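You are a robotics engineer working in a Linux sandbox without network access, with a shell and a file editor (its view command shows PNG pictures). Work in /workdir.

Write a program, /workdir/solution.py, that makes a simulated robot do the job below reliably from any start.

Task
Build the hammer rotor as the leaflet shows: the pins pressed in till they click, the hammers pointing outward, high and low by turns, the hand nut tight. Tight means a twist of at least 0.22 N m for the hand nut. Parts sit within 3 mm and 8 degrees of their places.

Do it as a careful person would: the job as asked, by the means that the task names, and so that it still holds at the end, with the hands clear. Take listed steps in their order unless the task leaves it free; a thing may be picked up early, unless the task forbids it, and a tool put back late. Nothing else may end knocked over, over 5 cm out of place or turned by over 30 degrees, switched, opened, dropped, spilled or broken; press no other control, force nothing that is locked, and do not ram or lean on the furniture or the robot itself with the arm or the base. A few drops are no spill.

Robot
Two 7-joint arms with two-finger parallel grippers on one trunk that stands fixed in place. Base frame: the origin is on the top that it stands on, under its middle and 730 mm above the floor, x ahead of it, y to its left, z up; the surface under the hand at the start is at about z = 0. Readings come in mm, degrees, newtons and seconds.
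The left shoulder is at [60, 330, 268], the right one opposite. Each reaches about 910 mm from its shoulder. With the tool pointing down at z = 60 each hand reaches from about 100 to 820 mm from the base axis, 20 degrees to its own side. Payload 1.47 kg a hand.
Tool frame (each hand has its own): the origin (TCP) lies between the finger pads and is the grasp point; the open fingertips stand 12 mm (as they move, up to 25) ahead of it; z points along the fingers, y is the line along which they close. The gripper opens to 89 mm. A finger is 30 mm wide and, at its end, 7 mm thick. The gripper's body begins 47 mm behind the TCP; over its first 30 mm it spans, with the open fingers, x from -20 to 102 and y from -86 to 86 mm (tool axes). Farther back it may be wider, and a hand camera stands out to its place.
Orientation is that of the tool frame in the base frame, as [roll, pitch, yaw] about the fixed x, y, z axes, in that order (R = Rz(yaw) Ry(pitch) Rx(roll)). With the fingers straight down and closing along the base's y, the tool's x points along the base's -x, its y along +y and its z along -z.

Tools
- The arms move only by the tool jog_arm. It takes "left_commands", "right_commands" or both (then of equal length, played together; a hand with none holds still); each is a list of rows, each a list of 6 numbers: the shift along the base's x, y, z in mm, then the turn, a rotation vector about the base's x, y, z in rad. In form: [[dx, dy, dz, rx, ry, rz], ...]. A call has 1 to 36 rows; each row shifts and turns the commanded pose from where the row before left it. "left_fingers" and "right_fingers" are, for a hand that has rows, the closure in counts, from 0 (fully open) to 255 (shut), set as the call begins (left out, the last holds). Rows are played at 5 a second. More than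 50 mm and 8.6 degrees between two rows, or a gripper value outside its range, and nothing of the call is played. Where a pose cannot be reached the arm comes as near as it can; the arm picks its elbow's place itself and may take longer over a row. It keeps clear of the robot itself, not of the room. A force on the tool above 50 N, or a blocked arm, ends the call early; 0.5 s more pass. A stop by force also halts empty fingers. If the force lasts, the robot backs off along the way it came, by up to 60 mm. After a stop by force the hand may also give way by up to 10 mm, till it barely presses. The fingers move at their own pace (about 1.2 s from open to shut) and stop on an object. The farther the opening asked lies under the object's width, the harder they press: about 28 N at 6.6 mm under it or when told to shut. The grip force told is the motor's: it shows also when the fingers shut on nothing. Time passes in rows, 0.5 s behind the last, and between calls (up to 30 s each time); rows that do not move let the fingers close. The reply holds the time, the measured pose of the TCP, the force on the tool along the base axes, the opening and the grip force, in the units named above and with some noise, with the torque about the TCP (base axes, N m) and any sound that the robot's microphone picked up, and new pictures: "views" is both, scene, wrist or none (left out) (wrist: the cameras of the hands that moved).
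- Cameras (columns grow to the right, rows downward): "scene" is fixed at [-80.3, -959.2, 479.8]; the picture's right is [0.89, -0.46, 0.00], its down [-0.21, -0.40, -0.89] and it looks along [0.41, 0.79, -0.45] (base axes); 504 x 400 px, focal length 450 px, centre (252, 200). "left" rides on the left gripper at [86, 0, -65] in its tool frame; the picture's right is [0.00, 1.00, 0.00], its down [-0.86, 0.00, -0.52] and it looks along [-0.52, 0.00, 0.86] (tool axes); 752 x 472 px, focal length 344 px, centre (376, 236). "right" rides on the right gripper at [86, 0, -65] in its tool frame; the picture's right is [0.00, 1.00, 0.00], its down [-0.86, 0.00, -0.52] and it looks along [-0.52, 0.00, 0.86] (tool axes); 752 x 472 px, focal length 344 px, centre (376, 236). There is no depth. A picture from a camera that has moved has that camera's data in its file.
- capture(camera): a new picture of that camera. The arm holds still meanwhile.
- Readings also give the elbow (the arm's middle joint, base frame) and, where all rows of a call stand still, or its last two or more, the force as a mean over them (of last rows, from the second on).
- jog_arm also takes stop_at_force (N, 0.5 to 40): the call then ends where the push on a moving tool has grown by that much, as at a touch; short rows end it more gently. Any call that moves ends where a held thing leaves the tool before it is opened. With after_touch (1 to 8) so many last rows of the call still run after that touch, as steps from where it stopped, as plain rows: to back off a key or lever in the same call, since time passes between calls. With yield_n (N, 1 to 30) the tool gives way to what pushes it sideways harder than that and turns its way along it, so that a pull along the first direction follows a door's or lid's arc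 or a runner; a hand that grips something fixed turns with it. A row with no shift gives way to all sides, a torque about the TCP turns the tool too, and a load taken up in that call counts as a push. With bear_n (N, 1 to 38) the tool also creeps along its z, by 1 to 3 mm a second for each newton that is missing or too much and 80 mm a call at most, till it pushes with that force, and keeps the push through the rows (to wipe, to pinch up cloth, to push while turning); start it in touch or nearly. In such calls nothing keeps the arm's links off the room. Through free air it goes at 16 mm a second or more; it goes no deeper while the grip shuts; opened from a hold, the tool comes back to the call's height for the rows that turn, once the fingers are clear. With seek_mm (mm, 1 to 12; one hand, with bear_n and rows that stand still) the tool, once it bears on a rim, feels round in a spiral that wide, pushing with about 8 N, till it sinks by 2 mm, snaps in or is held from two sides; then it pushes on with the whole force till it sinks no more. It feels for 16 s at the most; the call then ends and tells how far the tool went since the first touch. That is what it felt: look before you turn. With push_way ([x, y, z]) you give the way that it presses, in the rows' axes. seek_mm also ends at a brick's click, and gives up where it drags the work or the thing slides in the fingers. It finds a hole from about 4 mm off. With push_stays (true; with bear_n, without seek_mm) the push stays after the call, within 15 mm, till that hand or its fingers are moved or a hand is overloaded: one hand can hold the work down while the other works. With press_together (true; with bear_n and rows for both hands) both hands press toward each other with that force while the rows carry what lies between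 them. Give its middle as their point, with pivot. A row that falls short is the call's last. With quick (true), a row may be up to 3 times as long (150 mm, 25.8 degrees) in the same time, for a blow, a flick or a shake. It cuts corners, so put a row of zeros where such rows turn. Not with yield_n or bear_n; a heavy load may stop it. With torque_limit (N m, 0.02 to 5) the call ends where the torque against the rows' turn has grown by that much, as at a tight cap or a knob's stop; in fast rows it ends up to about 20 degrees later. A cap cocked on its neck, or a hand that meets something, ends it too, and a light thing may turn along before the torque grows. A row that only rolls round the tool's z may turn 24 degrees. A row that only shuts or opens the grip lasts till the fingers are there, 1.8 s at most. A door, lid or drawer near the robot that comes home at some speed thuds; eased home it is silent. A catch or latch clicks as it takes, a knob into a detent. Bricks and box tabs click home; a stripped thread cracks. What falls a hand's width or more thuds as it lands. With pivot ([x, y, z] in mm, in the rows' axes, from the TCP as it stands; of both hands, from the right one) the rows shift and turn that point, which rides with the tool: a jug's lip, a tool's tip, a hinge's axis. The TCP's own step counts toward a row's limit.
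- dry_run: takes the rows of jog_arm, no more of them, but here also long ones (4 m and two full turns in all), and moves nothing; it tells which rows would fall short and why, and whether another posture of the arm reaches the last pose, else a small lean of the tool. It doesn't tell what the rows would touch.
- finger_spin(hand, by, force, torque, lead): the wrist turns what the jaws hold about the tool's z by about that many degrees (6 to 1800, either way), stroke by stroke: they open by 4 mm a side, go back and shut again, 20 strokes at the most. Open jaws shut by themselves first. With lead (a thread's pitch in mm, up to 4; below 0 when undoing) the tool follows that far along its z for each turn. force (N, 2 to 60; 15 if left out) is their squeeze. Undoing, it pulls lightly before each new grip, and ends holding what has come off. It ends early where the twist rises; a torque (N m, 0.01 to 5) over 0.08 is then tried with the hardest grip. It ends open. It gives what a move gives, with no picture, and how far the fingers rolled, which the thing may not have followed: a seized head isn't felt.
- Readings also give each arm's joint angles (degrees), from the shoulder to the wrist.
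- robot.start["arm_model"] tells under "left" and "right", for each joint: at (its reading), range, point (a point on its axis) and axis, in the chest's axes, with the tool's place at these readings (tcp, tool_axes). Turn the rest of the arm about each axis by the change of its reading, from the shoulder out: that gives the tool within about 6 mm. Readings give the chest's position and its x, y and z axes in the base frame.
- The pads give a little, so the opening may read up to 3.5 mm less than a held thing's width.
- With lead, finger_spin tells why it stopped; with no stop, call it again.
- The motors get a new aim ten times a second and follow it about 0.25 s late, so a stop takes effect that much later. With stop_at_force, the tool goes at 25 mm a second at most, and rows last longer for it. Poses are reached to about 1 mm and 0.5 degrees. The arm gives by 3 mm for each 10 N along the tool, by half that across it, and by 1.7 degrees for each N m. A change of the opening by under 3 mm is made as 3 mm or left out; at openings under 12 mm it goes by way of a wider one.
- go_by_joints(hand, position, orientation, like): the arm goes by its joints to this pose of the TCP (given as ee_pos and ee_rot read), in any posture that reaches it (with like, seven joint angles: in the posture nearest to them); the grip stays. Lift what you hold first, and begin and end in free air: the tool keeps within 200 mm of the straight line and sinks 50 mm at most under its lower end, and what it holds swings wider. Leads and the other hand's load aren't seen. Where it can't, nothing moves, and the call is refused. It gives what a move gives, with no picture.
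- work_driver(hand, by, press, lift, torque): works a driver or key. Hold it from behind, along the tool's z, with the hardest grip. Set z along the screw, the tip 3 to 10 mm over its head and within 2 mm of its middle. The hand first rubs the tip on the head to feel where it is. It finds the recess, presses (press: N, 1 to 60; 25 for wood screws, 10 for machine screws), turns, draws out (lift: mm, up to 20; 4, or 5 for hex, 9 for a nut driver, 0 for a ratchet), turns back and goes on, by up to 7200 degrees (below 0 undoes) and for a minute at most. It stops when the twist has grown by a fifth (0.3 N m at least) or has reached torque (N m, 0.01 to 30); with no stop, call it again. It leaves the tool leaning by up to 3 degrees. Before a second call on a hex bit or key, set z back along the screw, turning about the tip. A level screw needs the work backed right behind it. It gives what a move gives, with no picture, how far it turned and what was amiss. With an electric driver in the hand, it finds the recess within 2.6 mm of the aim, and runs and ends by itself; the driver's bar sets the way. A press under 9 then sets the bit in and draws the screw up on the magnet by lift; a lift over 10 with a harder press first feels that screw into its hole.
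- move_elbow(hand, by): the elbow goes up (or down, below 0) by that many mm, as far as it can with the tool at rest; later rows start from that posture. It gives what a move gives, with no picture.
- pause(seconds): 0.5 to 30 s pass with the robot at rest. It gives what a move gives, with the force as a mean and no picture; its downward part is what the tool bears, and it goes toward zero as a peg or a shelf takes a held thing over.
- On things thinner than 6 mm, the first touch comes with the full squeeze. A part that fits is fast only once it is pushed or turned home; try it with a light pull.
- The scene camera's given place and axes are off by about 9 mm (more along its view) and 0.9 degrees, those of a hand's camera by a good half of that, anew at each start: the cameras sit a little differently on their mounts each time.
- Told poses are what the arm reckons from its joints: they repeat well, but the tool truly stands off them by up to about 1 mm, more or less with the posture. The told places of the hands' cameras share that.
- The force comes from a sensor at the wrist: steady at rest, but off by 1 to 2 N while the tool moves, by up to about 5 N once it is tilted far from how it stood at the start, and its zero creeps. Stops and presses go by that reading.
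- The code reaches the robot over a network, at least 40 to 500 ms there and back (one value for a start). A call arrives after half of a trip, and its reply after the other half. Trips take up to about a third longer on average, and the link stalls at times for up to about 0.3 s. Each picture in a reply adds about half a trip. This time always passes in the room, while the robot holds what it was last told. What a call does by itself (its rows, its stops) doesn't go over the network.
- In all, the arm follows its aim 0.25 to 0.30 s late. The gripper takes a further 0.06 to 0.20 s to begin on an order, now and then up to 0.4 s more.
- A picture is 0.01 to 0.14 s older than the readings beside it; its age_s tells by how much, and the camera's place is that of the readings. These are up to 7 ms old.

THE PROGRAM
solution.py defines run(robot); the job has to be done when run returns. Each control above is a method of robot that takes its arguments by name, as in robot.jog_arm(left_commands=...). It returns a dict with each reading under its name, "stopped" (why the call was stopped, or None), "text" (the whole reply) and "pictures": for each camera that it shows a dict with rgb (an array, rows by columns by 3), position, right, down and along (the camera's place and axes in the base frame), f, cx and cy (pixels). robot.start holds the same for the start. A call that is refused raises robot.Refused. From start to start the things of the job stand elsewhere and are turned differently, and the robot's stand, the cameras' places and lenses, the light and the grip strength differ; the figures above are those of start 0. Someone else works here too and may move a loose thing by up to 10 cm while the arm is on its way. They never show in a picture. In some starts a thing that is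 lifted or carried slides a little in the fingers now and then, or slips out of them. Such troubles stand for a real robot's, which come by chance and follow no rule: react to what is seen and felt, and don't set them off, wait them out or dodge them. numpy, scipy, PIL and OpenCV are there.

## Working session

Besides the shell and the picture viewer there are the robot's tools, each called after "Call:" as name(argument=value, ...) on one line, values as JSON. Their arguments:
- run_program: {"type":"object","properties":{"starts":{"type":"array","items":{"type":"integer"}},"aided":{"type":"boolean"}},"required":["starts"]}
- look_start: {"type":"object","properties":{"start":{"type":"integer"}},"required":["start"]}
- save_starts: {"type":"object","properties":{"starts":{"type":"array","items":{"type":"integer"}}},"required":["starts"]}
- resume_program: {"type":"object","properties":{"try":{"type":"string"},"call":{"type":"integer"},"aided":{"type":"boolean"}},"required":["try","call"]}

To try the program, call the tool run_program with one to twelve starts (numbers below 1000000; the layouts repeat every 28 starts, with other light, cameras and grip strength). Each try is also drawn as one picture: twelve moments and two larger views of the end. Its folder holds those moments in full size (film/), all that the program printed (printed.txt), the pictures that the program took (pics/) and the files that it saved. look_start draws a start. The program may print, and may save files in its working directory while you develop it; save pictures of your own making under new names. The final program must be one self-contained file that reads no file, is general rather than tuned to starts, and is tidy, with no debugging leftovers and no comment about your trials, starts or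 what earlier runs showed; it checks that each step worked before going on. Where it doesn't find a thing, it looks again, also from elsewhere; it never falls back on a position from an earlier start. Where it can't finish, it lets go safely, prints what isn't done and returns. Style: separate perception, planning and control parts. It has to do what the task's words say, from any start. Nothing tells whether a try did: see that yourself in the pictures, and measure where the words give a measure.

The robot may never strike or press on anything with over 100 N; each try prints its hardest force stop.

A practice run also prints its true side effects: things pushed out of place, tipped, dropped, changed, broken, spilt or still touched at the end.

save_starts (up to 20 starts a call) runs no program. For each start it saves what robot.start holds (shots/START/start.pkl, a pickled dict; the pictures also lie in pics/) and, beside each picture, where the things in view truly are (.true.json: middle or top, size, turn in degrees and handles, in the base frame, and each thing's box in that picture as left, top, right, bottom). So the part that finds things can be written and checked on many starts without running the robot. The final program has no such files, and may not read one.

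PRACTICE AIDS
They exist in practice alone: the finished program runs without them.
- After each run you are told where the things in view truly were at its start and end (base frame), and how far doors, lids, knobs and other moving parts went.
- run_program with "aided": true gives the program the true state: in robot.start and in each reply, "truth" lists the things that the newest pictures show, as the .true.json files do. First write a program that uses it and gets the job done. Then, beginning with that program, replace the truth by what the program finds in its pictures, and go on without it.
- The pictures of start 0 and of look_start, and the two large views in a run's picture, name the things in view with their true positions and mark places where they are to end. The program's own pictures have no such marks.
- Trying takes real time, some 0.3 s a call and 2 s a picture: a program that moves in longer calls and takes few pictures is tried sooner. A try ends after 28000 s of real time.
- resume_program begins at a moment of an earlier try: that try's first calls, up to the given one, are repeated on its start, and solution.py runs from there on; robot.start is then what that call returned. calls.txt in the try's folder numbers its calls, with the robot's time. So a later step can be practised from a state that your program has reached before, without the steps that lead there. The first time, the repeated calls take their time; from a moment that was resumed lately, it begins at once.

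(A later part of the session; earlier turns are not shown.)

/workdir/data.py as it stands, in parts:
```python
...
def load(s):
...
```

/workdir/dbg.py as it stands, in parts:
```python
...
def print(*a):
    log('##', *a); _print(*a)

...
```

View /workdir/v/end049.png

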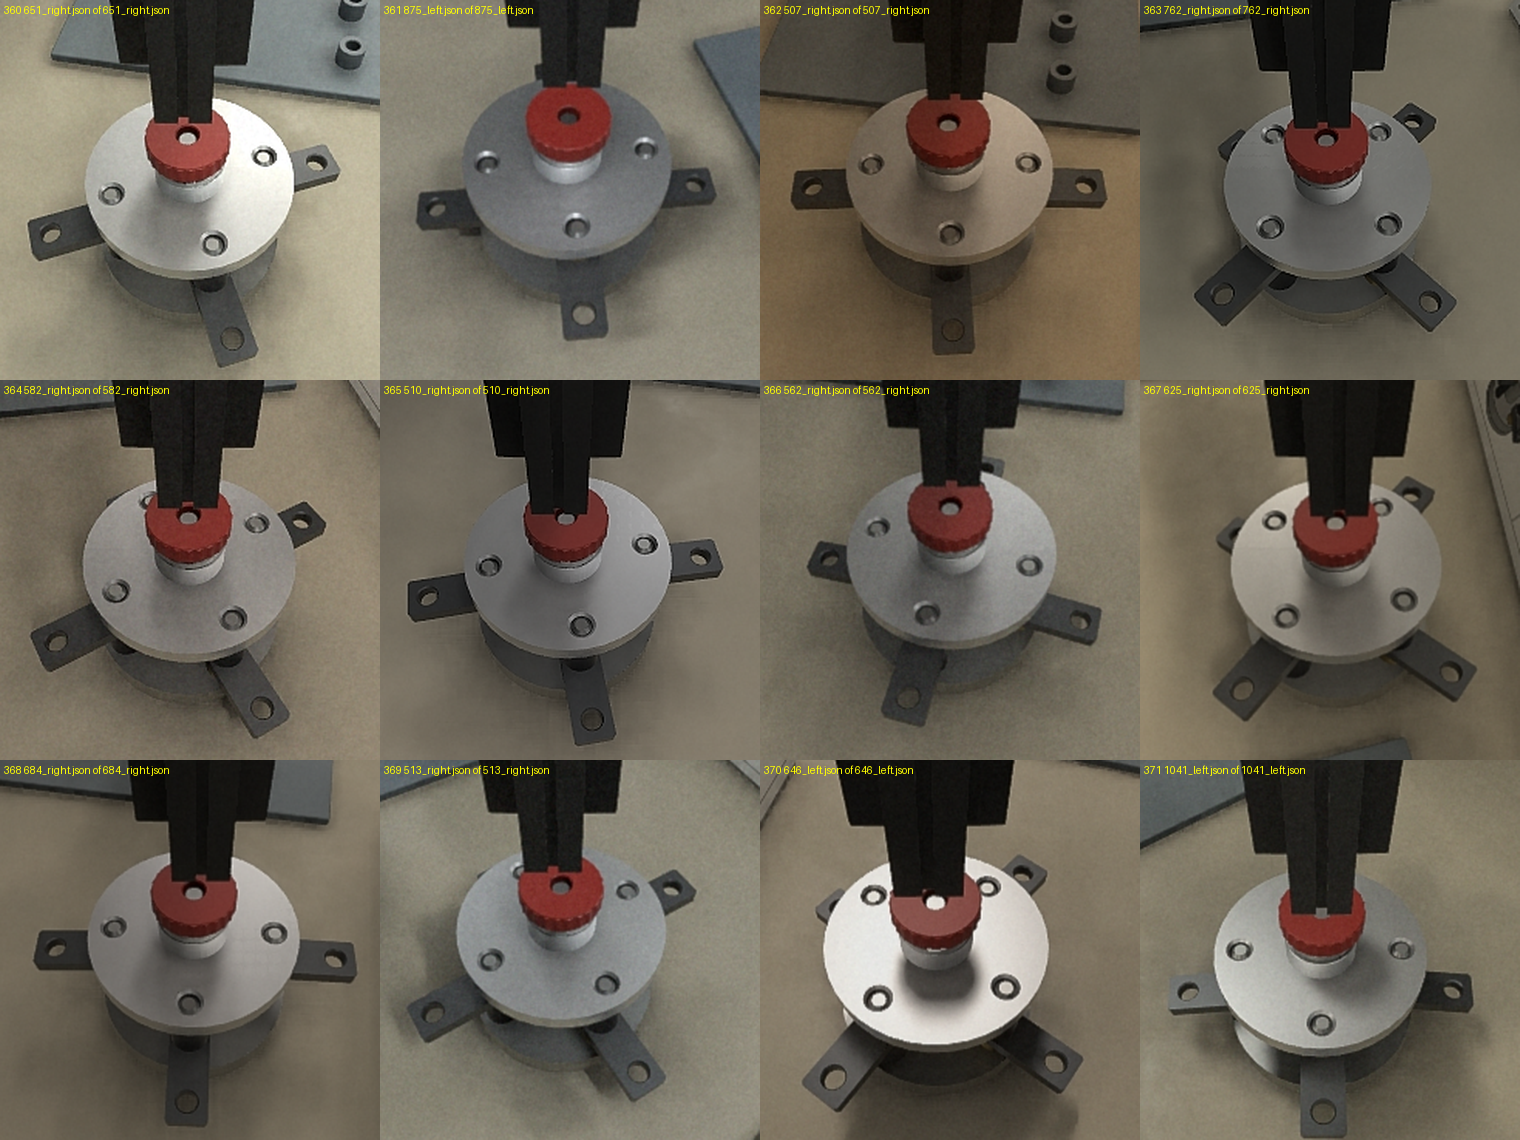

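```bash
cd /workdir && wc -l src/*; cat src/50_job.py | sed -n 1,520p
```

```text
    17 src/00_head.py
   304 src/10_geometry.py
    87 src/15_shapes.py
   253 src/20_perception.py
   598 src/25_find.py
   671 src/30_planning.py
   317 src/40_control.py
   419 src/50_job.py
  2666 total
# ======================================================================================
# The job: looking round, and building the rotor step by step
# ======================================================================================

TABLE = ((0, -800), (960, 800))
ATTEMPTS = 8


class Lookout:
    """Keeps the world up to date by taking the hand cameras to where they see it."""

    def __init__(self, crew):
        self.crew, self.world = crew, crew.world

    def survey(self, second_look=False):
        return [view for hand in sorted(self.crew.hands, key=lambda hand: hand.parked)
                for view in self.crew.look_from(hand, survey_poses(hand.kinematics, second_look))]

    def look_round(self, hand, point, distance=300, count=3, skew=0):
        return self.crew.look_from(hand, plan_views(self.world, hand.kinematics, point, distance, count, skew=skew))

    def calibrate(self, hand):
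        """Finds the true mount of a hand camera from views of the bare hub."""
        rotor = self.world.rotor
        for _ in range(3):
            point = rotor.pose.p + 40 * UP
            views = self.look_round(hand, point, 350, 2, 25) + self.look_round(hand, point, 225, 3, -25)
            if len(views) >= 3 and (pose := calibrate(views, rotor.pose)):
                rotor.pose = pose
                return
            rotor.pose = find_hub(views[-2:]) or rotor.pose
        raise Mishap(f"the {hand.side} camera does not see the hub well")

    def get_bearings(self):
        world = self.world
        for hand in self.crew.hands:
            self.crew.unwind(hand)
        views = self.survey()
        if not (hub := find_hub(views) or find_hub(self.survey(second_look=True))):
            raise Mishap("the rotor hub is not to be seen")
        world.rotor = Thing(world.rotor_shape(), hub)
        world.fixtures = world.body + find_fixtures(Survey(views, *TABLE))
        for hand in sorted(self.crew.hands, key=lambda hand: hand.parked):
            self.calibrate(hand)
        self.take_stock(views if length(world.rotor.pose.p - hub.p) < 30 else self.survey())

    def take_stock(self, views):
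        """Finds everything in the views, and looks again from elsewhere if something is missing."""
        self.read_table(views)
        if any(map(self.world.missing, PART_COUNTS)):
            self.read_table(views + self.survey(second_look=True))

    def read_table(self, views):
        world = self.world
        survey = Survey(views, *TABLE)
        world.table = survey.table
        world.fixtures = max(world.body + find_fixtures(survey), world.fixtures, key=len)
        if (fit := find_rotor(survey, world.rotor)).quality > SEEN:
            world.rotor.pose = fit.pose
        known, world.parts = world.parts, []
        wanted = {shape: world.missing(shape) for shape in PART_COUNTS}
        world.parts = find_parts(survey, world.things(), wanted, known, world.doubts)

    def rotor_is_there(self, views, blockers=()):
        """Corrects the rotor's pose from the views; False if they do not show it about there."""
        fit = track(views, self.world.rotor, blockers)
        if fit.quality > SEEN and fit.points > 100:
            self.world.rotor.pose = fit.pose
            return True
        return False

    def look_for_rotor(self, hand, newest=None):
        """Finds the rotor, and how its hammers point, from several sides; returns those views.

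        The newest seat may or may not hold its part.
        """
        rotor = self.world.rotor
        views = self.look_round(hand, rotor.pose.p + 40 * UP, 310)
        if not views:
            raise Mishap(f"the {hand.side} camera cannot be brought to the rotor")
        survey = Survey(views, rotor.pose.p[:2] - 200, rotor.pose.p[:2] + 200)
        guesses = [rotor, self.world.rotor_with(newest)] if newest else [rotor]
        fit = max((find_rotor(survey, guess) for guess in guesses), key=lambda fit: fit.quality)
        if fit.quality < SEEN:
            raise Mishap("the rotor is not where it was")
        rotor.pose = fit.pose
        for seat in [seat for seat in self.world.mounted if seat.shape is HAMMER]:
            self.is_seated(views, seat)
        return views

    def is_seated(self, views, seat, least=SEEN):
        """Whether the views show a part on that seat; if so, it counts as part of the rotor from now on."""
        fit = find_seated(views, Thing(seat.shape, seat.pose), self.world.rotor_without(seat))
        place = swung(seat.pose, wrap(fit.pose.yaw - seat.pose.yaw), 4) if seat.shape is HAMMER else seat.pose
        off = fit.pose.p - place.p
        if fit.quality < least or length(off[:2]) > 3 or not -3 < off[2] < 3.5 + NUT_TRAVEL * (seat.shape is NUT):
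            return False
        self.world.mount(seat, {HAMMER: fit.pose, NUT: seat.pose.raised(off[2])}.get(seat.shape, seat.pose))
        return True

    def check_seat(self, hand, seat):
        """Makes sure, from where the hand is or else from all round, that a part sits on its seat."""
        views = [hand.look()]
        if not (self.rotor_is_there(views, [Thing(seat.shape, self.world.rotor.pose @ seat.pose)])
                and self.is_seated(views, seat) and seat not in self.world.askew()):
            if not self.is_seated(self.look_for_rotor(hand, seat), seat):
                raise Mishap("it is not to be seen on its seat")


class Job:
    def __init__(self, robot):
        self.crew = Crew(robot)
        self.hands, self.world = self.crew.hands, self.crew.world
        self.lookout = Lookout(self.crew)
        self.seats = [seat for step in leaflet_steps() for seat in step]
        self.clicked = set()
        self.tight = False

    def take(self, hand, part, grasp):
        """Picks up a part from over it; False if it has moved, so that the grasp must be planned anew."""
        fit = track([hand.look()], part, self.world.things([part]))
        tool = fit.pose @ part.pose.inverse() @ grasp.tool
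        try:
            if fit.quality < SEEN:
                raise Mishap(f"the {part.shape.name} is not where it was")
            part.pose = fit.pose
            if length(tool.p - grasp.tool.p) > 3.5:
                return False
            reach_in(hand, tool)
            if part.shape is WASHER and self.world.floor_gap(Thing(hand_shape(grasp.width), tool.raised(-3))) < 0:
                if not hand.feel_to(tool.raised(-7), 3, 6):
                    hand.move(tool)
            close_on(hand, grasp.width)
        except Mishap:
            self.world.doubts.append(part.pose.p)
            self.world.failed_poses.append((hand, grasp.tool))
            hand.move(grasp.hover)
            raise
        self.world.parts.remove(part)
        place = hand.pose.into((tool @ grasp.inhand).p) * [1, 0, 1]
        hand.load, hand.load_width = Thing(part.shape, Pose(place, grasp.inhand.R)), grasp.width
        if not hand.move(hand.aim.raised(LIFT), 8) or not hand.load:
            raise Mishap(f"the {part.shape.name} did not come up in the fingers")
        return True

    def set_down(self, hand, seat=None):
        """Puts the load on a free spot, upright if the grasp allows it, from where it can go on to the seat."""
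        load = hand.load
        for tool in plan_set_down(self.world, self.hands, hand, seat):
            if self.crew.go(hand, tool.raised(LIFT), onward=[tool]):
                if load.shape is PIN and (tool @ load.pose).tilt < 45:
                    lower_onto(hand, tool, SOCKETS.top - BOARD_TOP, 6)
                else:
                    hand.feel_to(tool.raised(-4), 4, 12)
                release(hand, 40)
                self.world.parts.append(come_to_rest(self.world, load, tool))
                return
        raise Mishap(f"there is no room to set the {load.shape.name} down")

    def push_free(self, part):
        """Pushes a part that cannot be taken as it lies with the shut fingertips; False if no hand can."""
        for hand, start, end in itertools.islice(plan_push(self.world, self.hands, part), 8):
            if self.crew.go(hand, drawn_back(start), 0, [start, end]):
                if not hand.feel_to(start, 5):
                    hand.feel_to(end, 5, 12)
                hand.move(drawn_back(hand.aim))
                self.world.doubts.append(part.pose.p)
                return True
        return False

    def swing_aside(self, part):
        """Swings a hammer away from a part that lies under or beside it; False if there is none to swing."""
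        for seat in [seat for seat in self.world.mounted if seat.shape is HAMMER and seat not in self.world.askew(30)]:
            hammer = Thing(HAMMER, self.world.rotor.pose @ self.world.mounted[seat])
            away = -np.sign(hammer.pose.into(part.pose.p)[1])
            if gap(part, [hammer], 35) < 35 and any(self.swing_hammer(seat, away * angle) for angle in (75, 50)):
                return True
        return False

    def go_to_part(self, seat, parts):
        """Takes a hand over the handiest of the parts for a seat, or else over a part that is in the way of one.

        A part that has fallen at the rotor comes first, before it is walled in.
        Returns the hand, the part, the grasp, and whether that grasp takes the part straight to the seat; or None.
        """
        world = self.world
        in_the_way = sorted((other for other in world.parts if other not in parts and gap(other, parts, 40) < 40),
                            key=lambda other: gap(other, parts, 40))
        at_rotor = [part for part in parts if length(part.pose.p - world.rotor.pose.p) < 115]
        for suits, part in dict.fromkeys([*itertools.product((True, False), at_rotor),
                                          *itertools.product((True, False), parts),
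                                          *itertools.product((False,), in_the_way)]):
            plans = plan_fetch(world, self.hands, part, seat) if suits else plan_restage(world, self.hands, part)
            for hand, grasp in plans:
                if self.crew.go(hand, grasp.hover, grasp.opening, grasp.in_and_out):
                    return hand, part, grasp, suits
                world.failed_poses.append((hand, grasp.tool))
        world.failed_poses.clear()
        return None

    def fetch(self, seat):
        """Returns a hand that holds a part for the seat; a part that lies badly is first set down better."""
        world = self.world
        for _ in range(7):
            parts = sorted(world.loose(seat.shape),
                           key=lambda part: part.pose.tilt + length(part.pose.p - world.rotor.pose.p) / 100)
            if plan := self.go_to_part(seat, parts):
                hand, part, grasp, suits = plan
                if self.take(hand, part, grasp):
                    if suits:
                        return hand
                    self.set_down(hand, seat if part in parts else None)
            elif not any(map(self.swing_aside, parts)):
                if any(map(self.push_free, parts)):
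                    raise Mishap(f"a {seat.shape.name} had to be pushed into the open")
                world.doubts += [part.pose.p for part in parts]
                raise Mishap(f"no {seat.shape.name} {'can be reached' if parts else 'is to be seen'}")
        raise Mishap(f"no {seat.shape.name} could be taken the right way up")

    def line_up(self, hand, seat):
        """Brings the load over its seat by sight; returns the tool pose that seats it, and the lean of its pin."""
        world = self.world
        for _ in range(4):
            load = hand.load
            spin = load and choose_spin(world, hand, seat, load.pose, hand.angles[6])
            planned = spin is not None and tool_at_seat(world, seat, spin, load.pose)
            if not planned or not self.crew.go(hand, over_seat(planned, seat), onward=[planned]):
                raise Mishap("the hand cannot bring it to its seat")
            view = hand.look()
            fit = find_load(view, load, [world.rotor])
            if not hand.load or fit.quality < SEEN:
                raise Mishap("it does not lie in the fingers as it did")
            load.pose = fit.pose
            if not self.lookout.rotor_is_there([view], hand.held()):
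                self.lookout.look_for_rotor(hand)
            elif length(((tool := tool_at_seat(world, seat, spin, load.pose)).p - planned.p)[:2]) < 3:
                return tool, pin_lean(view, world.rotor, *hand.held())
        raise Mishap("the part and its seat do not stay in line")

    def put_on(self, hand, seat):
        """Lowers the load onto its seat and lets go of it there; a pin that does not click is first lined up anew."""
        rest, enough = {NUT: (NUT_TRAVEL, 1.6), PIN: (4, 4)}.get(seat.shape, (0, 6))
        for tries_left in (2, 1, 0):
            tool, lean = self.line_up(hand, seat)
            is_on = lower_onto(hand, tool.raised(rest), entry_height(seat) - rest, enough, lean)
            if is_on and seat.shape is PIN and (hand.load or hand.heard_click):
                self.press_pin(hand, seat, (9, 12, 15))
                is_on = seat in self.clicked or not tries_left
            if is_on or not hand.load:
                break
            self.world.failed_poses.append((hand, tool))
            hand.feel_to(hand.aim.at_height(over_seat(tool, seat).p[2]), 12, 25)
        else:
            raise Mishap("it does not go onto its seat")
        if hand.load and seat.shape is NUT:
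            self.start_thread(hand)
        release(hand, max(140 - hand.pose.p[2], 35))

    def press_pin(self, hand, seat, forces):
        """Presses on the pin that the hand holds or touches, until it clicks."""
        centre = hand.held()[0].pose.p if hand.load else hand.aim.p
        ends = [free_turn(self.world, hand.kinematics, hand.aim.raised(3), hand.opening, centre, most)
                for most in (20, -20)]
        twist_in(hand, centre, ends, forces)
        if hand.heard_click:
            self.clicked.add(seat)

    def start_thread(self, hand):
        """Turns the held nut about the shaft as far as the wrist allows, so that its thread catches."""
        centre = self.world.rotor.pose.p
        end = free_turn(self.world, hand.kinematics, hand.aim, hand.opening, centre, -200)
        hand.play([turned(hand.aim, centre, angle).raised(NUT_PITCH * angle / 360)
                   for angle in np.linspace(0, end, int(-end / 8) + 2)], torque_limit=0.15)

    def fill(self, seat):
        if seat not in self.world.mounted:
            self.point_hammers()
            hand = self.fetch(seat)
            self.put_on(hand, seat)
            self.lookout.check_seat(hand, seat)
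        if seat.shape is PIN and seat not in self.clicked:
            self.press_home(seat)

    def press_home(self, seat):
        """Presses with the shut fingertips on a pin that stands in its hole but has not clicked."""
        top = self.world.rotor.pose.out(seat.pose.p + PIN.top * UP)
        for hand, turned_by in itertools.product(self.crew.nearest_first(top), (0, 60, -60, 120, -120)):
            tool = Pose(top + fingertip(0) * UP, about_z(hand.kinematics.bearing(top) + 180 + turned_by) @ FINGERS_DOWN)
            has_room = gap(Thing(hand_shape(0), tool), self.world.fixtures) > 15
            if has_room and self.crew.go(hand, tool.raised(50), 0, [tool]):
                before, hand.heard_click = self.world.rotor.pose, False
                if not self.lookout.rotor_is_there([hand.look()]):
                    raise Mishap("the rotor is not where it was")
                tool = self.world.rotor.pose @ before.inverse() @ tool
                if hand.feel_to(tool.raised(-5), 6) and hand.above(tool) > -2:
                    self.press_pin(hand, seat, (18, 28, 36))
                hand.move(tool.raised(50))
                break
        if seat not in self.clicked:
            raise Mishap("it does not click home")

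    def point_hammers(self):
        """Swings each hammer that has turned on its pin outward again."""
        for _ in range(8):
            if not any(map(self.swing_hammer, self.world.askew())):
                break

    def swing_hammer(self, seat, goal=0.0):
        """Guides a hammer between the fingers to an angle off outward, and looks; False if no hand gets there."""
        width = GRIPS[HAMMER][0]
        for hand in self.crew.nearest_first(self.world.rotor.pose.p):
            arc = plan_swing(self.world, hand.kinematics, seat, goal)
            if arc and self.crew.go(hand, arc[0].at_height(150), width + 14, [arc[0], arc[-1]]):
                if not hand.feel_to(arc[0], 5, 25):
                    hand.set_opening(width + 2)
                    hand.play(arc[1:], stop_at_force=8)
                    hand.set_opening(width + 14)
                hand.move(hand.aim.at_height(150))
                self.lookout.look_for_rotor(hand)
                return True
        return False

    def tighten(self, seat):
        """Screws the nut down until it withstands the twist, and looks whether it lies on the washer."""
        world = self.world
        for hand in self.crew.nearest_first(world.rotor.pose.p):
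            tool, stroke = plan_stroke(world, hand.kinematics, world.rotor.pose @ world.mounted[seat])
            onward = [screwed(tool, angle) for angle in np.linspace(0, stroke, 4)]
            if stroke >= 70 and self.crew.go(hand, tool.raised(35), GRIPS[NUT][0] + 14, onward):
                break
        else:
            raise Mishap("no hand can turn it")
        before = world.rotor.pose
        if not self.lookout.rotor_is_there([hand.look()]):
            raise Mishap("the rotor is not where it was")
        tool = tool.shifted(world.rotor.pose.p - before.p)
        reach_in(hand, tool)
        twist = screw_down(hand, stroke, world.mounted[seat].p[2] - seat.pose.p[2] + 3)
        hand.move(hand.aim.raised(35))
        world.mount(seat, seat.pose)
        views = self.lookout.look_for_rotor(hand)
        if not self.lookout.is_seated(views, seat) or world.mounted[seat].p[2] > seat.pose.p[2] + 2.5:
            raise Mishap("it does not lie on the washer")
        if twist < TIGHT:
            raise Mishap(f"it withstood only {twist:.2f} N m")
        self.tight = True
        print(f"The hand nut withstood {twist:.2f} N m.")

    def finish(self, seat):
        if not self.tight:
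            self.tighten(seat)
        else:
            self.lookout.look_for_rotor(self.crew.nearest_first(self.world.rotor.pose.p)[0])
        self.point_hammers()
        if self.world.askew(7.5):
            raise Mishap("a hammer does not point outward")

    def recover(self, seat):
        """Frees the hands and looks at everything afresh, closely where the trouble was."""
        hand = min(self.hands, key=lambda hand: hand.parked)
        place = (hand.pose @ upright(0, 0, fingertip(hand.opening))).at_height(20).p
        back_off(hand)
        if hand.load:
            self.set_down(hand, seat if hand.holds(seat.shape) else None)
        views = self.lookout.look_round(hand, place)
        with suppress(Mishap):
            all_round = self.lookout.look_for_rotor(hand, seat)
            if seat not in self.world.mounted and self.lookout.is_seated(all_round, seat, CLEARLY_SEEN):
                return
            views += all_round
        self.lookout.take_stock(views + self.lookout.survey())

    def persist(self, label, step, seat=None):
        """Does a step, and after a mishap tries it again; the work at a seat from a fresh look at things."""
        for attempt in range(ATTEMPTS):
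            try:
                if attempt and seat:
                    self.recover(seat)
                return step(seat) if seat else step()
            except Mishap as mishap:
                print(f"{label}: {mishap}")
        raise Mishap(f"Gave up at: {label}")

    def build(self):
        self.persist("first look", self.lookout.get_bearings)
        for seat in self.seats:
            self.persist(seat.label, self.fill, seat)
        self.persist("tightening the hand nut", self.finish, self.seats[-1])

    def clear_hands(self):
        """Lets go of anything held where it cannot fall, and takes the arms out of the way."""
        for hand in self.hands:
            with suppress(Mishap):
                back_off(hand)
                if hand.load:
                    self.set_down(hand)
            with suppress(Mishap):
                if hand.load:
                    hand.feel_to(hand.aim.at_height(0), 4, 25)
                    release(hand, 40)
                self.crew.park(hand)

    def undone(self):
        return ([f"{seat.label} is not on the rotor" for seat in self.seats if seat not in self.world.mounted]
                + [f"{seat.label} has not clicked" for seat in self.world.mounted
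                   if seat.shape is PIN and seat not in self.clicked]
                + [f"{seat.label} does not point outward" for seat in self.world.askew(7.5)]
                + ["the hand nut is not tight"] * (not self.tight))


def run(robot):
    job = Job(robot)
    try:
        job.build()
        print("The rotor is built.")
    except Mishap as mishap:
        print(mishap, *job.undone(), sep="\nNot done: ")
    finally:
        job.clear_hands()
```

Call:
save_starts(starts=[361,371])

```text
shots/361: start.pkl, pics/000_scene.true.json, pics/000_right.true.json, pics/000_left.true.json
shots/371: start.pkl, pics/000_scene.true.json, pics/000_right.true.json, pics/000_left.true.json
```

```bash
cd /workdir && cat fin.py; sed -n 1,330p src/25_find.py
```

```text
from dev import *
import json,os
cam=lambda j: Pose(np.array(j['position'],float),Rotation.from_matrix(np.array([j['right'],j['down'],j['along']],float).T).as_matrix())
class Final:
    """Views of a final-build run (needs shots/START/start.pkl), with the mounts calibrated offline."""
    def __init__(s,run):
        s.run=run; st=pickle.load(open(f'shots/{run.split("start")[1]}/start.pkl','rb')); s.start=st
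        s.inv={h:cam(st['pictures'][h]).inverse()@Pose(np.array(st[h+'_ee_pos']),Rotation.from_euler('xyz',st[h+'_ee_rot'],degrees=True).as_matrix()) for h in('left','right')}
        s.M={h:Mount() for h in s.inv}
        s.files={int(os.path.basename(f).split('_')[0]):f for f in glob.glob(f'keep/{run}/*.png') if '/000_' not in f}; s.ns=sorted(s.files)
        V=[s.view(n) for n in s.ns[:27]]; s.hub=find_hub(V[:16])
        for h in s.M: s.hub=calibrate([v for v in V[16:26] if v.side==h],s.hub) or s.hub
    def view(s,n,opening=0):
        f=s.files[n]; j=json.load(open(f[:-3]+'json')); h=f.split('_')[-1][:-4]
        j['rgb']=np.array(Image.open(f).convert('RGB')); v=View(j,s.M[h],cam(j)@s.inv[h],opening); v.rgb=j['rgb']; v.side=h; return v
FLAT = freedom((4, 4, 0), (0, 0, 5))
FREE = freedom((4, 4, 4), (15, 15, 15))
SEEN = 0.35
CLEARLY_SEEN = 0.5
COLOURS = {SHORT: "brass", LONG: "dark", NUT: "red"}
YAWS = {DISC: range(0, 90, 5), HAMMER: range(0, 180, 5), WASHER: [0], NUT: [0]}
# Tilts and heights at which a round part leans on the edge of a board.
LEANING_ON_BOARD = {SHORT: ((26, 9.3), (38, 10)), LONG: ((-72, 15),), NUT: ((18, 13),)}
# How a part rests on the rotor: distance from the hub, height of its foot, turn from the radial line, and tilts.
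ON_ROTOR = {DISC: ((70, 0, 0, range(22, 80, 7)), (115, 0, 0, range(22, 80, 7))),
            PIN: ((32, FLANGE_TOP, 90, range(20, 161, 7)), (32, FLANGE_TOP, 180, range(13, 42, 7)),
                  (60, 0, 180, range(40, 77, 6)))}
# How far the foot of a leaning pin may dip into a hole of the flange.
HOLE_DIP = 2.7


def correlate(image, kernel):
    return cv2.filter2D(image.astype(np.float32), -1, kernel.astype(np.float32), borderType=cv2.BORDER_CONSTANT)


def bright_lines(image, _):
    brush = cv2.getStructuringElement(cv2.MORPH_ELLIPSE, (7, 7))
    return np.clip(cv2.morphologyEx(image[..., 0], cv2.MORPH_TOPHAT, brush) / (0.4 * TONE_UNIT), 0, 1)


def sharp_edges(image, grain):
    return np.linalg.norm(edge_directions(image, 3 * grain)[0], axis=2)


def is_table(colours):
    return (np.abs(colours[..., 1]) < 0.095) & (np.abs(colours[..., 2]) < 0.065) & (colours[..., 0] > -0.9)


class TableTop:
    """Where the table top was seen, in 2 mm cells from the corner low."""

    def __init__(self, bare, low):
        self.bare, self.low = bare, low
        wide = cv2.morphologyEx(bare.astype(np.uint8), cv2.MORPH_OPEN, np.ones((9, 9)))
        self.outline = cv2.convexHull((low + 2 * np.argwhere(wide | (not wide.any()))).astype(np.float32))

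    def is_bare(self, point, radius):
        """Whether nothing but table top shows round that point."""
        cells = ((point[:2] + grid(radius, 2)[:, :2] - self.low) / 2).round().astype(int)
        return np.all((cells >= 0) & (cells < self.bare.shape)) and self.bare[tuple(cells.T)].mean() > 0.97

    def bears(self, point):
        return cv2.pointPolygonTest(self.outline, (float(point[0]), float(point[1])), True) > 5


class Survey:
    """Several views, laid over each other on a rectangle of the table."""

    def __init__(self, views, low, high):
        self.views, self.low, self.high = views, np.array(low, float), np.array(high, float)
        self.free = [255 * view.free_of_fingers().astype(np.uint8) for view in views]

    def cell_counts(self, step):
        return tuple(int(count) for count in np.ceil((self.high - self.low) / step))

    def layers(self, step, z, image_of, reach=math.inf):
        """Yields each view, the window of cells that it covers at height z, its image there and its valid cells."""
        for view, free in zip(self.views, self.free):
            camera = view.camera
            corners = view.on_level(view.size * np.array([[0, 0], [0, 1], [1, 0], [1, 1]]), z)[:, :2]
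            corners = (np.clip(corners, camera.p[:2] - reach, camera.p[:2] + reach) - self.low) / step
            first, last = np.clip([corners.min(0), corners.max(0)], 0, self.cell_counts(step)).astype(int)
            rows, columns = map(int, last - first)
            if min(rows, columns) < 4:
                continue
            lens = np.array([[view.focal, 0, view.centre[0]], [0, view.focal, view.centre[1]], [0, 0, 1]])
            origin = (*(self.low + step * first), z) - camera.p
            warp = lens @ camera.R.T @ np.column_stack([(0, step, 0), (step, 0, 0), origin])
            flags = cv2.INTER_LINEAR | cv2.WARP_INVERSE_MAP
            image, valid = (cv2.warpPerspective(source, warp, (columns, rows), flags=flags)
                            for source in (image_of(view), free))
            yield view, tuple(map(slice, first, last)), image, cv2.erode(valid, np.ones((3, 3))) == 255

    @cached_property
    def colour_maps(self):
        """For each 2 mm cell its median colour (NaN where no view shows it), and whether any view shows table there."""
        stack = np.full((len(self.views), *self.cell_counts(2), 3), 127, np.int8)
        count, table = np.zeros(self.cell_counts(2), int), np.zeros(self.cell_counts(2), bool)
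        for layer, (_, window, image, valid) in zip(stack, self.layers(2, BOARD_TOP, View.colours)):
            layer[window][valid] = np.clip(np.round(50 * image[valid]), -126, 126)
            count[window] += valid
            table[window] |= valid & is_table(image)
        stack.sort(0)
        middle = sum(np.take_along_axis(stack, rank[None, ..., None], 0)[0] / np.float32(100)
                     for rank in ((count - 1) // 2, count // 2))
        return np.where(count[..., None] > 0, middle, np.nan), table

    @property
    def colours(self):
        return self.colour_maps[0]

    @cached_property
    def table(self):
        return TableTop(is_table(self.colours), self.low)

    def mean_map(self, step, z, feature, channels=1):
        """Mean over the views, laid on height z in cells of that step, of feature(image, grain)."""
        total = np.zeros((*self.cell_counts(step), channels), np.float32)
        count = np.full((*self.cell_counts(step), 1), 0.5, np.float32)
        for view, window, image, valid in self.layers(step, z, lambda view: view.tones, 480):
            total[window] += np.atleast_3d(feature(image, view.grain)) * valid[..., None]
            count[window] += valid[..., None]
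        return (total / count).squeeze()

    def peaks(self, score_maps, step, count, apart):
        """Yields (score, number of the map, position) of the highest peaks in a series of score maps."""
        best, layer = np.full(self.cell_counts(step), -1, np.float32), np.zeros(self.cell_counts(step), np.uint8)
        for number, scores in enumerate(score_maps):
            layer[scores > best] = number
            np.maximum(best, scores, out=best)
        for _ in range(count):
            cell = np.unravel_index(best.argmax(), best.shape)
            yield best[cell], layer[cell], self.low + step * np.array(cell)
            cv2.circle(best, (int(cell[1]), int(cell[0])), int(apart / step), -1.0, -1)

    def outline_peaks(self, shape, rest, yaws, count):
        """Poses at which the edges that the shape shows from above are found best."""
        local, tangents = shape.edges(rest.into(rest.p + 1e5 * UP))
        heights = rest.out(local)[:, 2]
        z = np.sort(heights)[len(heights) // 2]
        keep, half = np.abs(heights - z) < 2, int(shape.extent / 1.25) + 2
        edges = cv2.split(self.mean_map(1.25, z, lambda image, grain: edge_directions(image, grain)[0], 2))

        def scores(yaw):
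            R = about_z(yaw) @ rest.R
            cells = tuple(((local[keep] @ R.T)[:, :2] / 1.25 + half).round().astype(int).T)
            tx, ty, _ = (tangents[keep] @ R.T).T
            kernels = np.zeros((2, 2 * half + 1, 2 * half + 1))
            np.add.at(kernels[0], cells, (tx * tx - ty * ty) / len(tx))
            np.add.at(kernels[1], cells, -2 * tx * ty / len(tx))
            return sum(map(correlate, edges, kernels))

        return [Pose(np.array([*place, rest.p[2]]), about_z(yaws[layer]) @ rest.R)
                for score, layer, place in self.peaks(map(scores, yaws), 1.25, count, 20) if score > 0.2]

    def likeness(self, colour):
        """From 0 to 1 for each cell: how "brass", "red" or "dark" it is, how "busy" with edges, or its "gleam"."""
        if colour == "gleam":
            return np.maximum(*(self.mean_map(2, floor + 10, bright_lines) for floor in (0, BOARD_TOP)))
        if colour == "busy":
            return self.mean_map(2, 17, sharp_edges)
        light, warm, green = cv2.split(np.nan_to_num(self.colours))
        if colour == "dark":
            around = cv2.medianBlur(np.clip(160 + 50 * light, 0, 255).astype(np.uint8), 41) / np.float32(50) - 3.2
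            return np.clip((around - light - 0.25) / 0.9, 0, 1) * (warm < 0.08)
        return np.clip((warm - 0.1) / 0.3, 0, 1) * ((green < -0.2) if colour == "red" else (green > -0.15))

    def spots(self, colour, radius):
        """Level poses at the middles of the patches of that colour and about that radius."""
        likeness = cv2.GaussianBlur(self.likeness(colour), (0, 0), radius / 3)
        likeness *= likeness >= cv2.dilate(likeness, np.ones((5, 5)))
        return [upright(*place, 0) for score, _, place in self.peaks([likeness], 2, 300, 14) if score > 0.15]

    def streaks(self, colour, half_length, half_width):
        """Level poses along the streaks of that colour and about that size."""
        mask, x, y = np.sqrt(self.likeness(colour)), half_length, half_width
        regions = [(mask, -x, -x / 3, -y, y), (mask, -x / 3, x / 3, -y, y), (mask, x / 3, x, -y, y),
                   (1 - 0.7 * mask, -x, x, y + 2, y + 8), (1 - 0.7 * mask, -x, x, -y - 8, -y - 2),
                   (1 - 0.7 * mask, x + 3, x + 13, -y, y), (1 - 0.7 * mask, -x - 13, -x - 3, -y, y)]
        return [pose for _, pose in self.best_rectangle(regions, range(0, 180, 6), 300, 16, step=2)]

    def best_rectangle(self, regions, yaws, count, apart, step=4):
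        """Poses at which each (mask, x0, x1, y0, y1) of the regions is filled best by its mask, with their scores."""
        half = int(max(math.hypot(max(map(abs, r[1:3])), max(map(abs, r[3:]))) for r in regions) / step) + 1
        ticks = step * np.arange(-half, half + 1.0)
        cells = np.stack([*np.meshgrid(ticks, ticks, indexing="ij"), np.zeros((len(ticks),) * 2)], -1)
        masks = [mask[::step // 2, ::step // 2] for mask, *_ in regions]

        def scores(yaw):
            x, y, _ = np.moveaxis(cells @ about_z(yaw), -1, 0)
            kernels = [(x >= x0) & (x <= x1) & (y >= y0) & (y <= y1) for _, x0, x1, y0, y1 in regions]
            return math.prod(correlate(mask, kernel / kernel.sum()) for mask, kernel in zip(masks, kernels))

        return [(score, upright(*place, 0, yaws[layer]))
                for score, layer, place in self.peaks(map(scores, yaws), step, count, apart)]

    def views_of(self, point, blockers=(), most=5):
        """The nearest views in which the point is in plain sight."""
        seeing = []
        for view, free in zip(self.views, self.free):
            pixel, eye = view.project(point), view.camera.p
            if (view.inside(pixel, 12) and free[int(pixel[1]), int(pixel[0])]
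                    and not any(thing.hides([point], eye)[0] for thing in blockers if thing.shape is LEAFLET)):
                seeing.append(view)
        return sorted(seeing, key=lambda view: length(view.camera.p - point))[:most]


def find_hub(views):
    """Rough pose of the bare hub from single views, so that the cameras need not be calibrated; or None."""
    sightings = []
    for view in views:
        middle = view.on_level(view.centre, 0)[:2]
        for spot in Survey([view], middle - 400, middle + 400).outline_peaks(FLANGE, upright(0, 0, 0), [0], 2):
            pose = best_slide([view], HUB, [spot @ upright(0, 0, 0, yaw) for yaw in range(0, 90, 3)], grid(3, 1))
            hub = hub_in_view(view, pose, 10)
            spindle = judge([view], SPINDLE, hub.pose)
            if hub.points > 200 and hub.quality > 0.45 and spindle.points > 50 and spindle.quality > 0.3:
                sightings.append((hub.quality * spindle.quality, hub.pose))
    if not sightings:
        return None
    _, best = max(sightings, key=lambda sighting: sighting[0] * sum(
        merit for merit, pose in sightings if length(pose.p - sighting[1].p) < 30))
    return upright(*best.p[:2], 0, best.yaw)


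def find_boards(survey):
    """The two grey boards with their sockets, rails and pedestal."""
    unseen = 0.4 * np.isnan(survey.colours[..., 0])
    grey, table = (survey.colours[..., 1] < -0.18) + unseen, is_table(survey.colours) + unseen
    x, y = BOARD.solids[0].high[:2]
    regions = [(grey, -x, x, -y, y)] * 2 + [(table, x, x + 16, -y, y), (table, -x - 16, -x, -y, y),
                                            (table, -x, x, y, y + 16), (table, -x, x, -y - 16, -y)]
    things = []
    for score, pose in survey.best_rectangle(regions, range(0, 180, 3), 2, 200):
        if score < 0.08:
            continue
        views = survey.views_of(pose.p, most=6)
        pose = refine(views, BOARD, pose, FLAT, reaches=(7, 4, 2.5, 1.5)).pose
        shape, pose = max(itertools.product((SOCKETS, RAILS), (pose, pose @ upright(0, 0, 0, 180))),
                          key=lambda choice: judge(views, *choice).quality)
        things += [Thing(BOARD, pose), Thing(shape, pose)] + [Thing(PEDESTAL, pose)] * (shape is RAILS)
    return things


def find_leaflet(survey, boards):
    """The leaflet's stand: a straight foot with table before it and at both ends, and a sheet rising from it."""
    colours, table = survey.colour_maps
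    paper = (colours[..., 1] < -0.08).astype(np.uint8)
    for board in boards:
        corners = (board.surface()[:, 1::-1] - survey.low[::-1]) / 2
        cv2.fillConvexPoly(paper, cv2.convexHull(corners.astype(np.int32)), 0)
    w = LEAFLET_WIDTH / 2
    regions = [(paper, 4, 40, -w, -w / 3), (paper, 4, 40, -w / 3, w / 3), (paper, 4, 40, w / 3, w),
               (table, -20, 4, -w, w), (1 - paper, -20, 4, -w, w),
               (table, 4, 40, w, w + 28), (table, 4, 40, -w - 28, -w)]
    faces = [best_slide(survey.views, SHEET, [Pose(foot.p, foot.R @ about_z(yaw) @ about_y(-LEAFLET_SLOPE))
                                              for yaw in range(-3, 4)], grid(24, 2))
             for score, foot in survey.best_rectangle(regions, range(0, 360, 3), 5, 60) if score > 0.05]
    fits = [refine(survey.views, SHEET, face, FLAT, reaches=(5, 3, 2)) for face in faces]
    return [Thing(LEAFLET, fit.pose) for fit in sorted(fits, key=lambda fit: (0.1 - fit.quality) * fit.points)[:1]]


def find_fixtures(survey):
    boards = find_boards(survey)
    return boards + find_leaflet(survey, boards)


def members(things):
    """The hub and the parts on it, in the base frame, if the rotor is among the things."""
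    return [Thing(member.shape, thing.pose @ member.pose)
            for thing in things if isinstance(thing.shape, Group) for member in thing.shape.members]


def supports(things):
    """Those of the things, and of the rotor's members, that have a level top: each with the height of that top."""
    tops = {BOARD: BOARD_TOP, RAILS: RAIL_TOP, PEDESTAL: RAIL_TOP}
    found = [(thing, tops[thing.shape]) for thing in things if thing.shape in tops]
    tops = {HUB: FLANGE_TOP, HAMMER: HAMMER.top, DISC: DISC.solids[1].z1}
    return found + [(part, round(part.pose.p[2] + tops[part.shape])) for part in members(things) if part.shape in tops]


def support_heights(points, things):
    """For each point, the height of the top that a part would lie on there."""
    flat = np.asarray(points) * [1, 1, 0]
    heights = [z * (thing.distance(flat + (z - 2) * UP) < 0) for thing, z in supports(things)]
    return np.max([flat[..., 2]] + heights, axis=0)


def lowest(shape, pose):
    return pose.out(shape.surface)[:, 2].min()


def laid(shape, spot, turns, things):
    """The part in each of the turns, on each of the tops near the spot."""
    heights = set(support_heights(spot.p + grid(shape.extent + 6, 5), things))
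    poses = [Pose(spot.p * [1, 1, 0], spot.R @ R) for R in turns]
    return [pose.raised(z - lowest(shape, pose)) for pose in poses for z in heights]


def tipped(tilts, step=15):
    """Turns by each of the tilts, to sides that are about a step apart."""
    return [about_z(yaw) @ about_y(tilt) @ about_z(-yaw) for tilt in tilts
            for yaw in np.linspace(0, 360, int(360 * math.sin(math.radians(tilt)) / step) + 1, endpoint=False)]


def usual_poses(survey, shape, things):
    """Yields groups of poses; each group holds the ways in which a part may have been laid out at one place."""
    if shape is PIN:
        for rack in (thing for thing in things if thing.shape is SOCKETS):
            yield from ([rack.pose @ upright(x, y, BOARD_TOP - PIN.bottom)] for x, y in SOCKET_PLACES)
    elif shape in COLOURS:
        boards = [thing for thing in things if thing.shape is BOARD]
        lying = [about_z(yaw) @ about_y(90) for yaw in range(0, 360 if shape is NUT else 180, 15)]
        turns = tipped((0, 180) if shape is NUT else (0,)) + lying
        for spot in survey.spots(COLOURS[shape], shape.solids[0].radius):
            ring = 20 * circle(1, 24)[0]
            downhill = -support_heights(spot.p + ring, boards) @ ring
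            yield laid(shape, spot, turns, boards) + [
                Pose(spot.p + z * UP, about_z(heading(downhill)) @ about_y(tilt))
                for tilt, z in LEANING_ON_BOARD[shape] if length(downhill) > 1]
    else:
        rest = upright(0, 0, (BOARD_TOP if shape is DISC else RAIL_TOP) - shape.bottom)
        yield from ([pose] for pose in survey.outline_peaks(shape, rest, YAWS[shape], PART_COUNTS[shape] + 3))


def fallen_poses(survey, shape, things):
    """Like usual_poses, for a part that has fallen and may lean on anything."""
    def free(spots, most=6):
        return itertools.islice((spot for spot in spots if is_free(survey, spot.p, things)), most)

    searches = []
    if shape is PIN:
        streaks = [spot @ upright(0, aside, 0)
                   for spot in free(survey.streaks("gleam", 32, 2.5)) for aside in (-4, 0, 4)]
        outlines = survey.outline_peaks(PIN, Pose(12 * UP, about_y(90)), range(0, 180, 5), 60)
        streaks += [Pose(pose.p, pose.R @ about_y(-90)) for pose in free(outlines, 4)]
        searches.append((streaks, [about_y(tilt) for tilt in range(50, 131, 5)]))
        searches += [(free(survey.outline_peaks(PIN, upright(0, 0, z - PIN.bottom), [0], 20)), [np.eye(3)])
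                     for z in (0, BOARD_TOP, FLANGE_TOP)]
    if shape is HAMMER:
        angles = itertools.product((-7, 0, 7), range(-27, 28, 9), (-40, -20, 0, 20, 40, 90))
        turns = [about_z(yaw) @ about_y(pitch) @ about_x(roll) for yaw, pitch, roll in angles]
        searches.append((free(survey.streaks("dark", 28, 10)), turns))
    if shape is WASHER:
        searches.append((free(survey.spots("busy", 9), 12), tipped(range(0, 91, 18), 18)))
```

```bash
cd /workdir && sed -n 330,470p src/25_find.py; python3 - <<'E'
import glob,json,os
fs=sorted(glob.glob('/workdir/keep/049_start361/*.json'),key=lambda f:int(os.path.basename(f).split('_')[0]))
for f in fs:
    n=int(os.path.basename(f).split('_')[0])
    if n>560:
        j=json.load(open(f)); print(n,os.path.basename(f)[4],[round(x) for x in j['position']],end=' | ')
E
python3 -c "
import json
for t in json.load(open('/workdir/shots/361/pics/000_scene.true.json')): 
    print(t)" | cut -c1-200 | grep -i -E "nut|washer|board"
```

```text
        searches.append((free(survey.spots("busy", 9), 12), tipped(range(0, 91, 18), 18)))
    if shape in COLOURS:
        turns = tipped(range(0, 181 if shape is NUT else 91, 18), 18)
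        searches.append((free(survey.spots(COLOURS[shape], shape.solids[0].radius), 10), turns))
    if shape in YAWS:
        turns = tipped((0, 7, 14, 21), 7) if shape is DISC else tipped((0, 12) if shape is HAMMER else (0, 15, 30))
        for z in {0, 4, 12} | {z for _, z in supports(things)}:
            peaks = survey.outline_peaks(shape, upright(0, 0, z - shape.bottom), YAWS[shape], 4 + PART_COUNTS[shape])
            searches.append((free(peaks, 2), turns))
    return (laid(shape, spot, turns, things) for spots, turns in searches for spot in spots)


def propped_poses(survey, shape, things):
    """Like usual_poses, for a part that leans on the rotor or lies on its flange."""
    for hub in (part.pose.p for part in members(things) if part.shape is HUB and shape in ON_ROTOR):
        views, tried = survey.views_of(hub + 40 * UP, things, most=4), []
        for (radius, floor, across, tilts), bearing in itertools.product(ON_ROTOR[shape], range(0, 360, 8)):
            spot = upright(*(hub + radius * level(bearing)), bearing + across)
            tried += [slide(views, shape, pose.raised(floor), grid(32, 2))
                      for pose in laid(shape, spot, map(about_y, tilts), [])]
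        for _, pose in sorted(tried, key=lambda result: -result[0])[:6]:
            pose = refine(views, shape, pose, FREE, reaches=(8, 5, 3) if shape is DISC else (3,)).pose
            yield [pose @ upright(0, 0, 0, yaw) for yaw in YAWS.get(shape, [0])]


def is_free(survey, point, things):
    """Whether a place is on the table, in sight, and not taken by one of the things."""
    height = support_heights(point, things)
    over = point * [1, 1, 0] + np.outer([height + 3, height + 10], UP)
    return ((height > 0 or survey.table.bears(point)) and len(survey.views_of(over[1], things)) >= 2
            and all(thing.distance(over).min() > 0 for thing in things if thing.shape is not SOCKETS))


def along_pin(views, pose, heights, sideways=0.0):
    """Lightness, for each view, of the pin's near side at those heights on it and so far off its axis."""
    rows = []
    for view in views:
        toward = unit(pose.into(view.camera.p) * [1, 1, 0])
        points = np.outer(heights, UP) + 4.9 * toward + sideways * np.cross(UP, toward)
        rows.append(sample(view.tones, view.project(pose.out(points))[None])[0, :, 0] / TONE_UNIT)
    return np.array(rows)


def gleam(views, pose):
    """From 0 to 1: how much of a lying pin's back is brighter than both its flanks."""
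    left, back, right = (np.array([along_pin(views, pose, range(-26, 27, 4), side) for side in sides])
                         for sides in ((-6.5, -5), (-1.5, 0, 1.5), (5, 6.5)))
    return np.clip((back.max(0) - np.maximum(left.min(0), right.min(0))) / 0.2, 0, 1).mean()


def allow_for_shine(views, shape, fit):
    """A pin mirrors what is round it, so that its outline is faint; when it lies, its gleam tells more."""
    if shape is not PIN:
        return fit
    return replace(fit, quality=fit.quality * (0.6 + gleam(views, fit.pose) if fit.pose.tilt > 30 else 1.3))


def ring_shade(views, pose):
    """How much darker a pin at that pose is where its snap ring sits than on both sides of it."""
    line = along_pin(views, pose, SNAP_RING - 0.5 + np.arange(-3, 3.1, 0.75))
    return (np.minimum(line[:, :3].max(1), line[:, -3:].max(1)) - line[:, 3:-3].min(1)).mean()


def ring_shift(views, pose, first, last):
    """How far along itself, between first and last, a pin lies from that pose; None if its ring does not show.

    The ring is the first dark band from the head on; what shows beyond the foot, such as a hole, may be darker.
    """
    shifts = np.arange(first, last, 0.5)
    shades = np.array([ring_shade(views, pose @ upright(0, 0, shift)) for shift in shifts])
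    dark = shifts[shades > max(0.12, 0.4 * shades.max())]
    return shifts[np.argmax(shades * (shifts > dark.max() - 3))] if len(dark) else None


def ring_down(views, pose, blockers):
    """The pose of a pin, turned end for end if need be, at which the snap ring shows at its foot."""
    shifts = np.outer(np.arange(-7, 7.1, 0.5), pose.R[:, 2]) * (pose.tilt > 30)
    ends = (slide(views, PIN, Pose(pose.p, pose.R @ about_x(flip)), shifts, blockers)[1] for flip in (0, 180))
    return max(ends, key=lambda end: ring_shade(views, end) + judge(views, PIN, end, blockers).quality)


def squared(pose):
    """The nearest pose at which a part's axis is upright or level."""
    axis = pose.R[:, 2]
    square = np.sign(axis[2]) * UP if pose.tilt < 45 else unit(axis * [1, 1, 0])
    return Pose(pose.p, turn(swing(axis, square)) @ pose.R)


def settle(views, shape, pose, blockers):
    """Fits a part freely, then sets it on the top that bears it; squarely, unless something props it up."""
    pose = refine(views, shape, pose, FREE, blockers, (3, 2, 1.5)).pose
    props = [thing for thing in blockers if thing.surface()[:, 2].max() > lowest(shape, pose) + 4.5]
    is_propped = bool(gap(Thing(shape, pose), props) < 4)
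    heights, fits = set(support_heights(pose.out(shape.surface), blockers)), []
    if shape is PIN and FLANGE_TOP in heights and 10 < pose.tilt < 80:
        heights.add(FLANGE_TOP - HOLE_DIP)
    for R, bonus in [(squared(pose).R, 0.05)] + [(pose.R, 0.0)] * is_propped:
        foot = lowest(shape, Pose(pose.p, R))
        rise = min((z - foot for z in heights), key=abs)
        fit = refine(views, shape, Pose(pose.p + rise * (rise > -4) * UP, R), FLAT, blockers, (2, 1.5))
        fits.append((fit.quality + bonus, fit))
    fit = max(fits, key=lambda rated: rated[0])[1]
    in_socket = any(thing.shape is SOCKETS and thing.distance(fit.pose.p - 25 * UP) < 0 for thing in blockers)
    if shape is PIN and not in_socket:
        fit = judge(views, PIN, ring_down(views, fit.pose, blockers), blockers)
    return allow_for_shine(views, shape, fit)


def overlaps(thing, others):
    """Whether the thing would stick deep in one of the others, or is one of them seen again."""
    def sticks_in(other):
        return (other.distance(thing.surface()).min() < -3.0 or thing.distance(other.pose.p) < 1
                or other.distance(thing.pose.p) < -0.5 * thing.distance(thing.pose.p))

    twins = [other for other in others + members(others) if other.shape is thing.shape]
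    return (any(thing.distance(twin.pose.p) < 6 for twin in twins)
            or any(sticks_in(other) for other in others if not (thing.shape is PIN and other.shape is SOCKETS)))


def sightings(survey, shape, groups, things, doubts):
    """Yields (merit, part) for the best fits in each group of poses; a place that proved wrong before counts less."""
    for poses in groups:
        if is_free(survey, poses[0].p, things):
            views = survey.views_of(poses[0].p, things)
            shifts = grid(10 if len(poses) > 1 and shape is not PIN else 2.6, 1.25)
            tried = sorted((slide(views, shape, pose, shifts) for pose in poses), key=lambda result: -result[0])
            for fit in (settle(views, shape, pose, things) for score, pose in tried[:3] if score > 0.17):
                if fit.quality > SEEN and fit.points > 50:
                    doubt = 0.1 * sum(length(fit.pose.p - place) < 10 for place in doubts)
                    yield fit.quality * fit.points / (fit.points + 20) - doubt, Thing(shape, fit.pose)


def find_parts(survey, things, wanted, known=(), doubts=()):
    """The wanted number of loose parts of each shape; the search widens until all are seen clearly."""
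    def lacks(parts, shape):
        return sum(part.shape is shape for part in parts) < wanted[shape]

    def choose(least):
        parts = []
        for merit, part in sorted(seen, key=lambda sighting: -sighting[0]):
            if merit > least and lacks(parts, part.shape) and not overlaps(part, things + parts):
564 l [673, 30, 213] | 568 l [713, 256, 213] | 573 l [336, -26, 309] | 576 l [602, -73, 309] | 579 l [511, 180, 308] | 582 l [330, 590, 440] | 586 l [500, 521, 439] | 589 l [331, 328, 441] | 592 l [500, 259, 441] | 595 l [640, 190, 441] | 598 l [575, 136, 441] | 601 l [491, 61, 440] | 604 l [291, 90, 440] | 610 r [331, -589, 440] | 613 r [501, -519, 440] | 616 r [331, -330, 439] | 619 r [501, -260, 440] | 622 r [641, -190, 440] | 625 r [576, -135, 440] | 628 r [490, -60, 440] | 631 r [290, -90, 440] | 634 r [281, -679, 440] | 639 r [440, -619, 441] | 642 r [579, -399, 440] | 645 r [391, -398, 440] | 648 r [430, -160, 440] | 653 r [331, -169, 440] | 657 r [271, 1, 440] | 662 l [280, 680, 441] | 665 l [440, 619, 441] | 668 l [580, 400, 439] | 671 l [391, 400, 441] | 674 l [431, 160, 440] | 679 l [331, 170, 440] | 684 l [271, 0, 441] | 687 l [62, -91, 279] | 690 l [279, -170, 280] | 693 l [279, 90, 279] | 696 l [338, -28, 309] | 699 l [603, -75, 309] | 702 l [511, 179, 310] | 706 l [330, 589, 440] | 710 l [500, 518, 440] | 713 l [330, 329, 440] | 716 l [501, 260, 440] | 719 l [640, 190, 441] | 722 l [575, 134, 441] | 725 l [490, 60, 441] | 728 l [290, 90, 441] | 733 r [330, -589, 440] | 737 r [500, -520, 440] | 740 r [330, -329, 440] | 743 r [500, -258, 440] | 746 r [641, -190, 440] | 749 r [575, -136, 440] | 752 r [491, -60, 441] | 755 r [291, -89, 440] | 761 l [834, 6, 198] | 773 l [659, 135, 160] | 780 l [535, -45, 212] | 795 l [533, -44, 215] | 798 l [866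, 128, 199] | 810 l [660, 138, 164] | 816 l [554, -22, 217] | 823 l [400, 46, 234] | 827 l [435, 97, 232] | 868 l [334, -28, 310] | 872 l [603, -75, 309] | 875 l [511, 178, 309] | 
```

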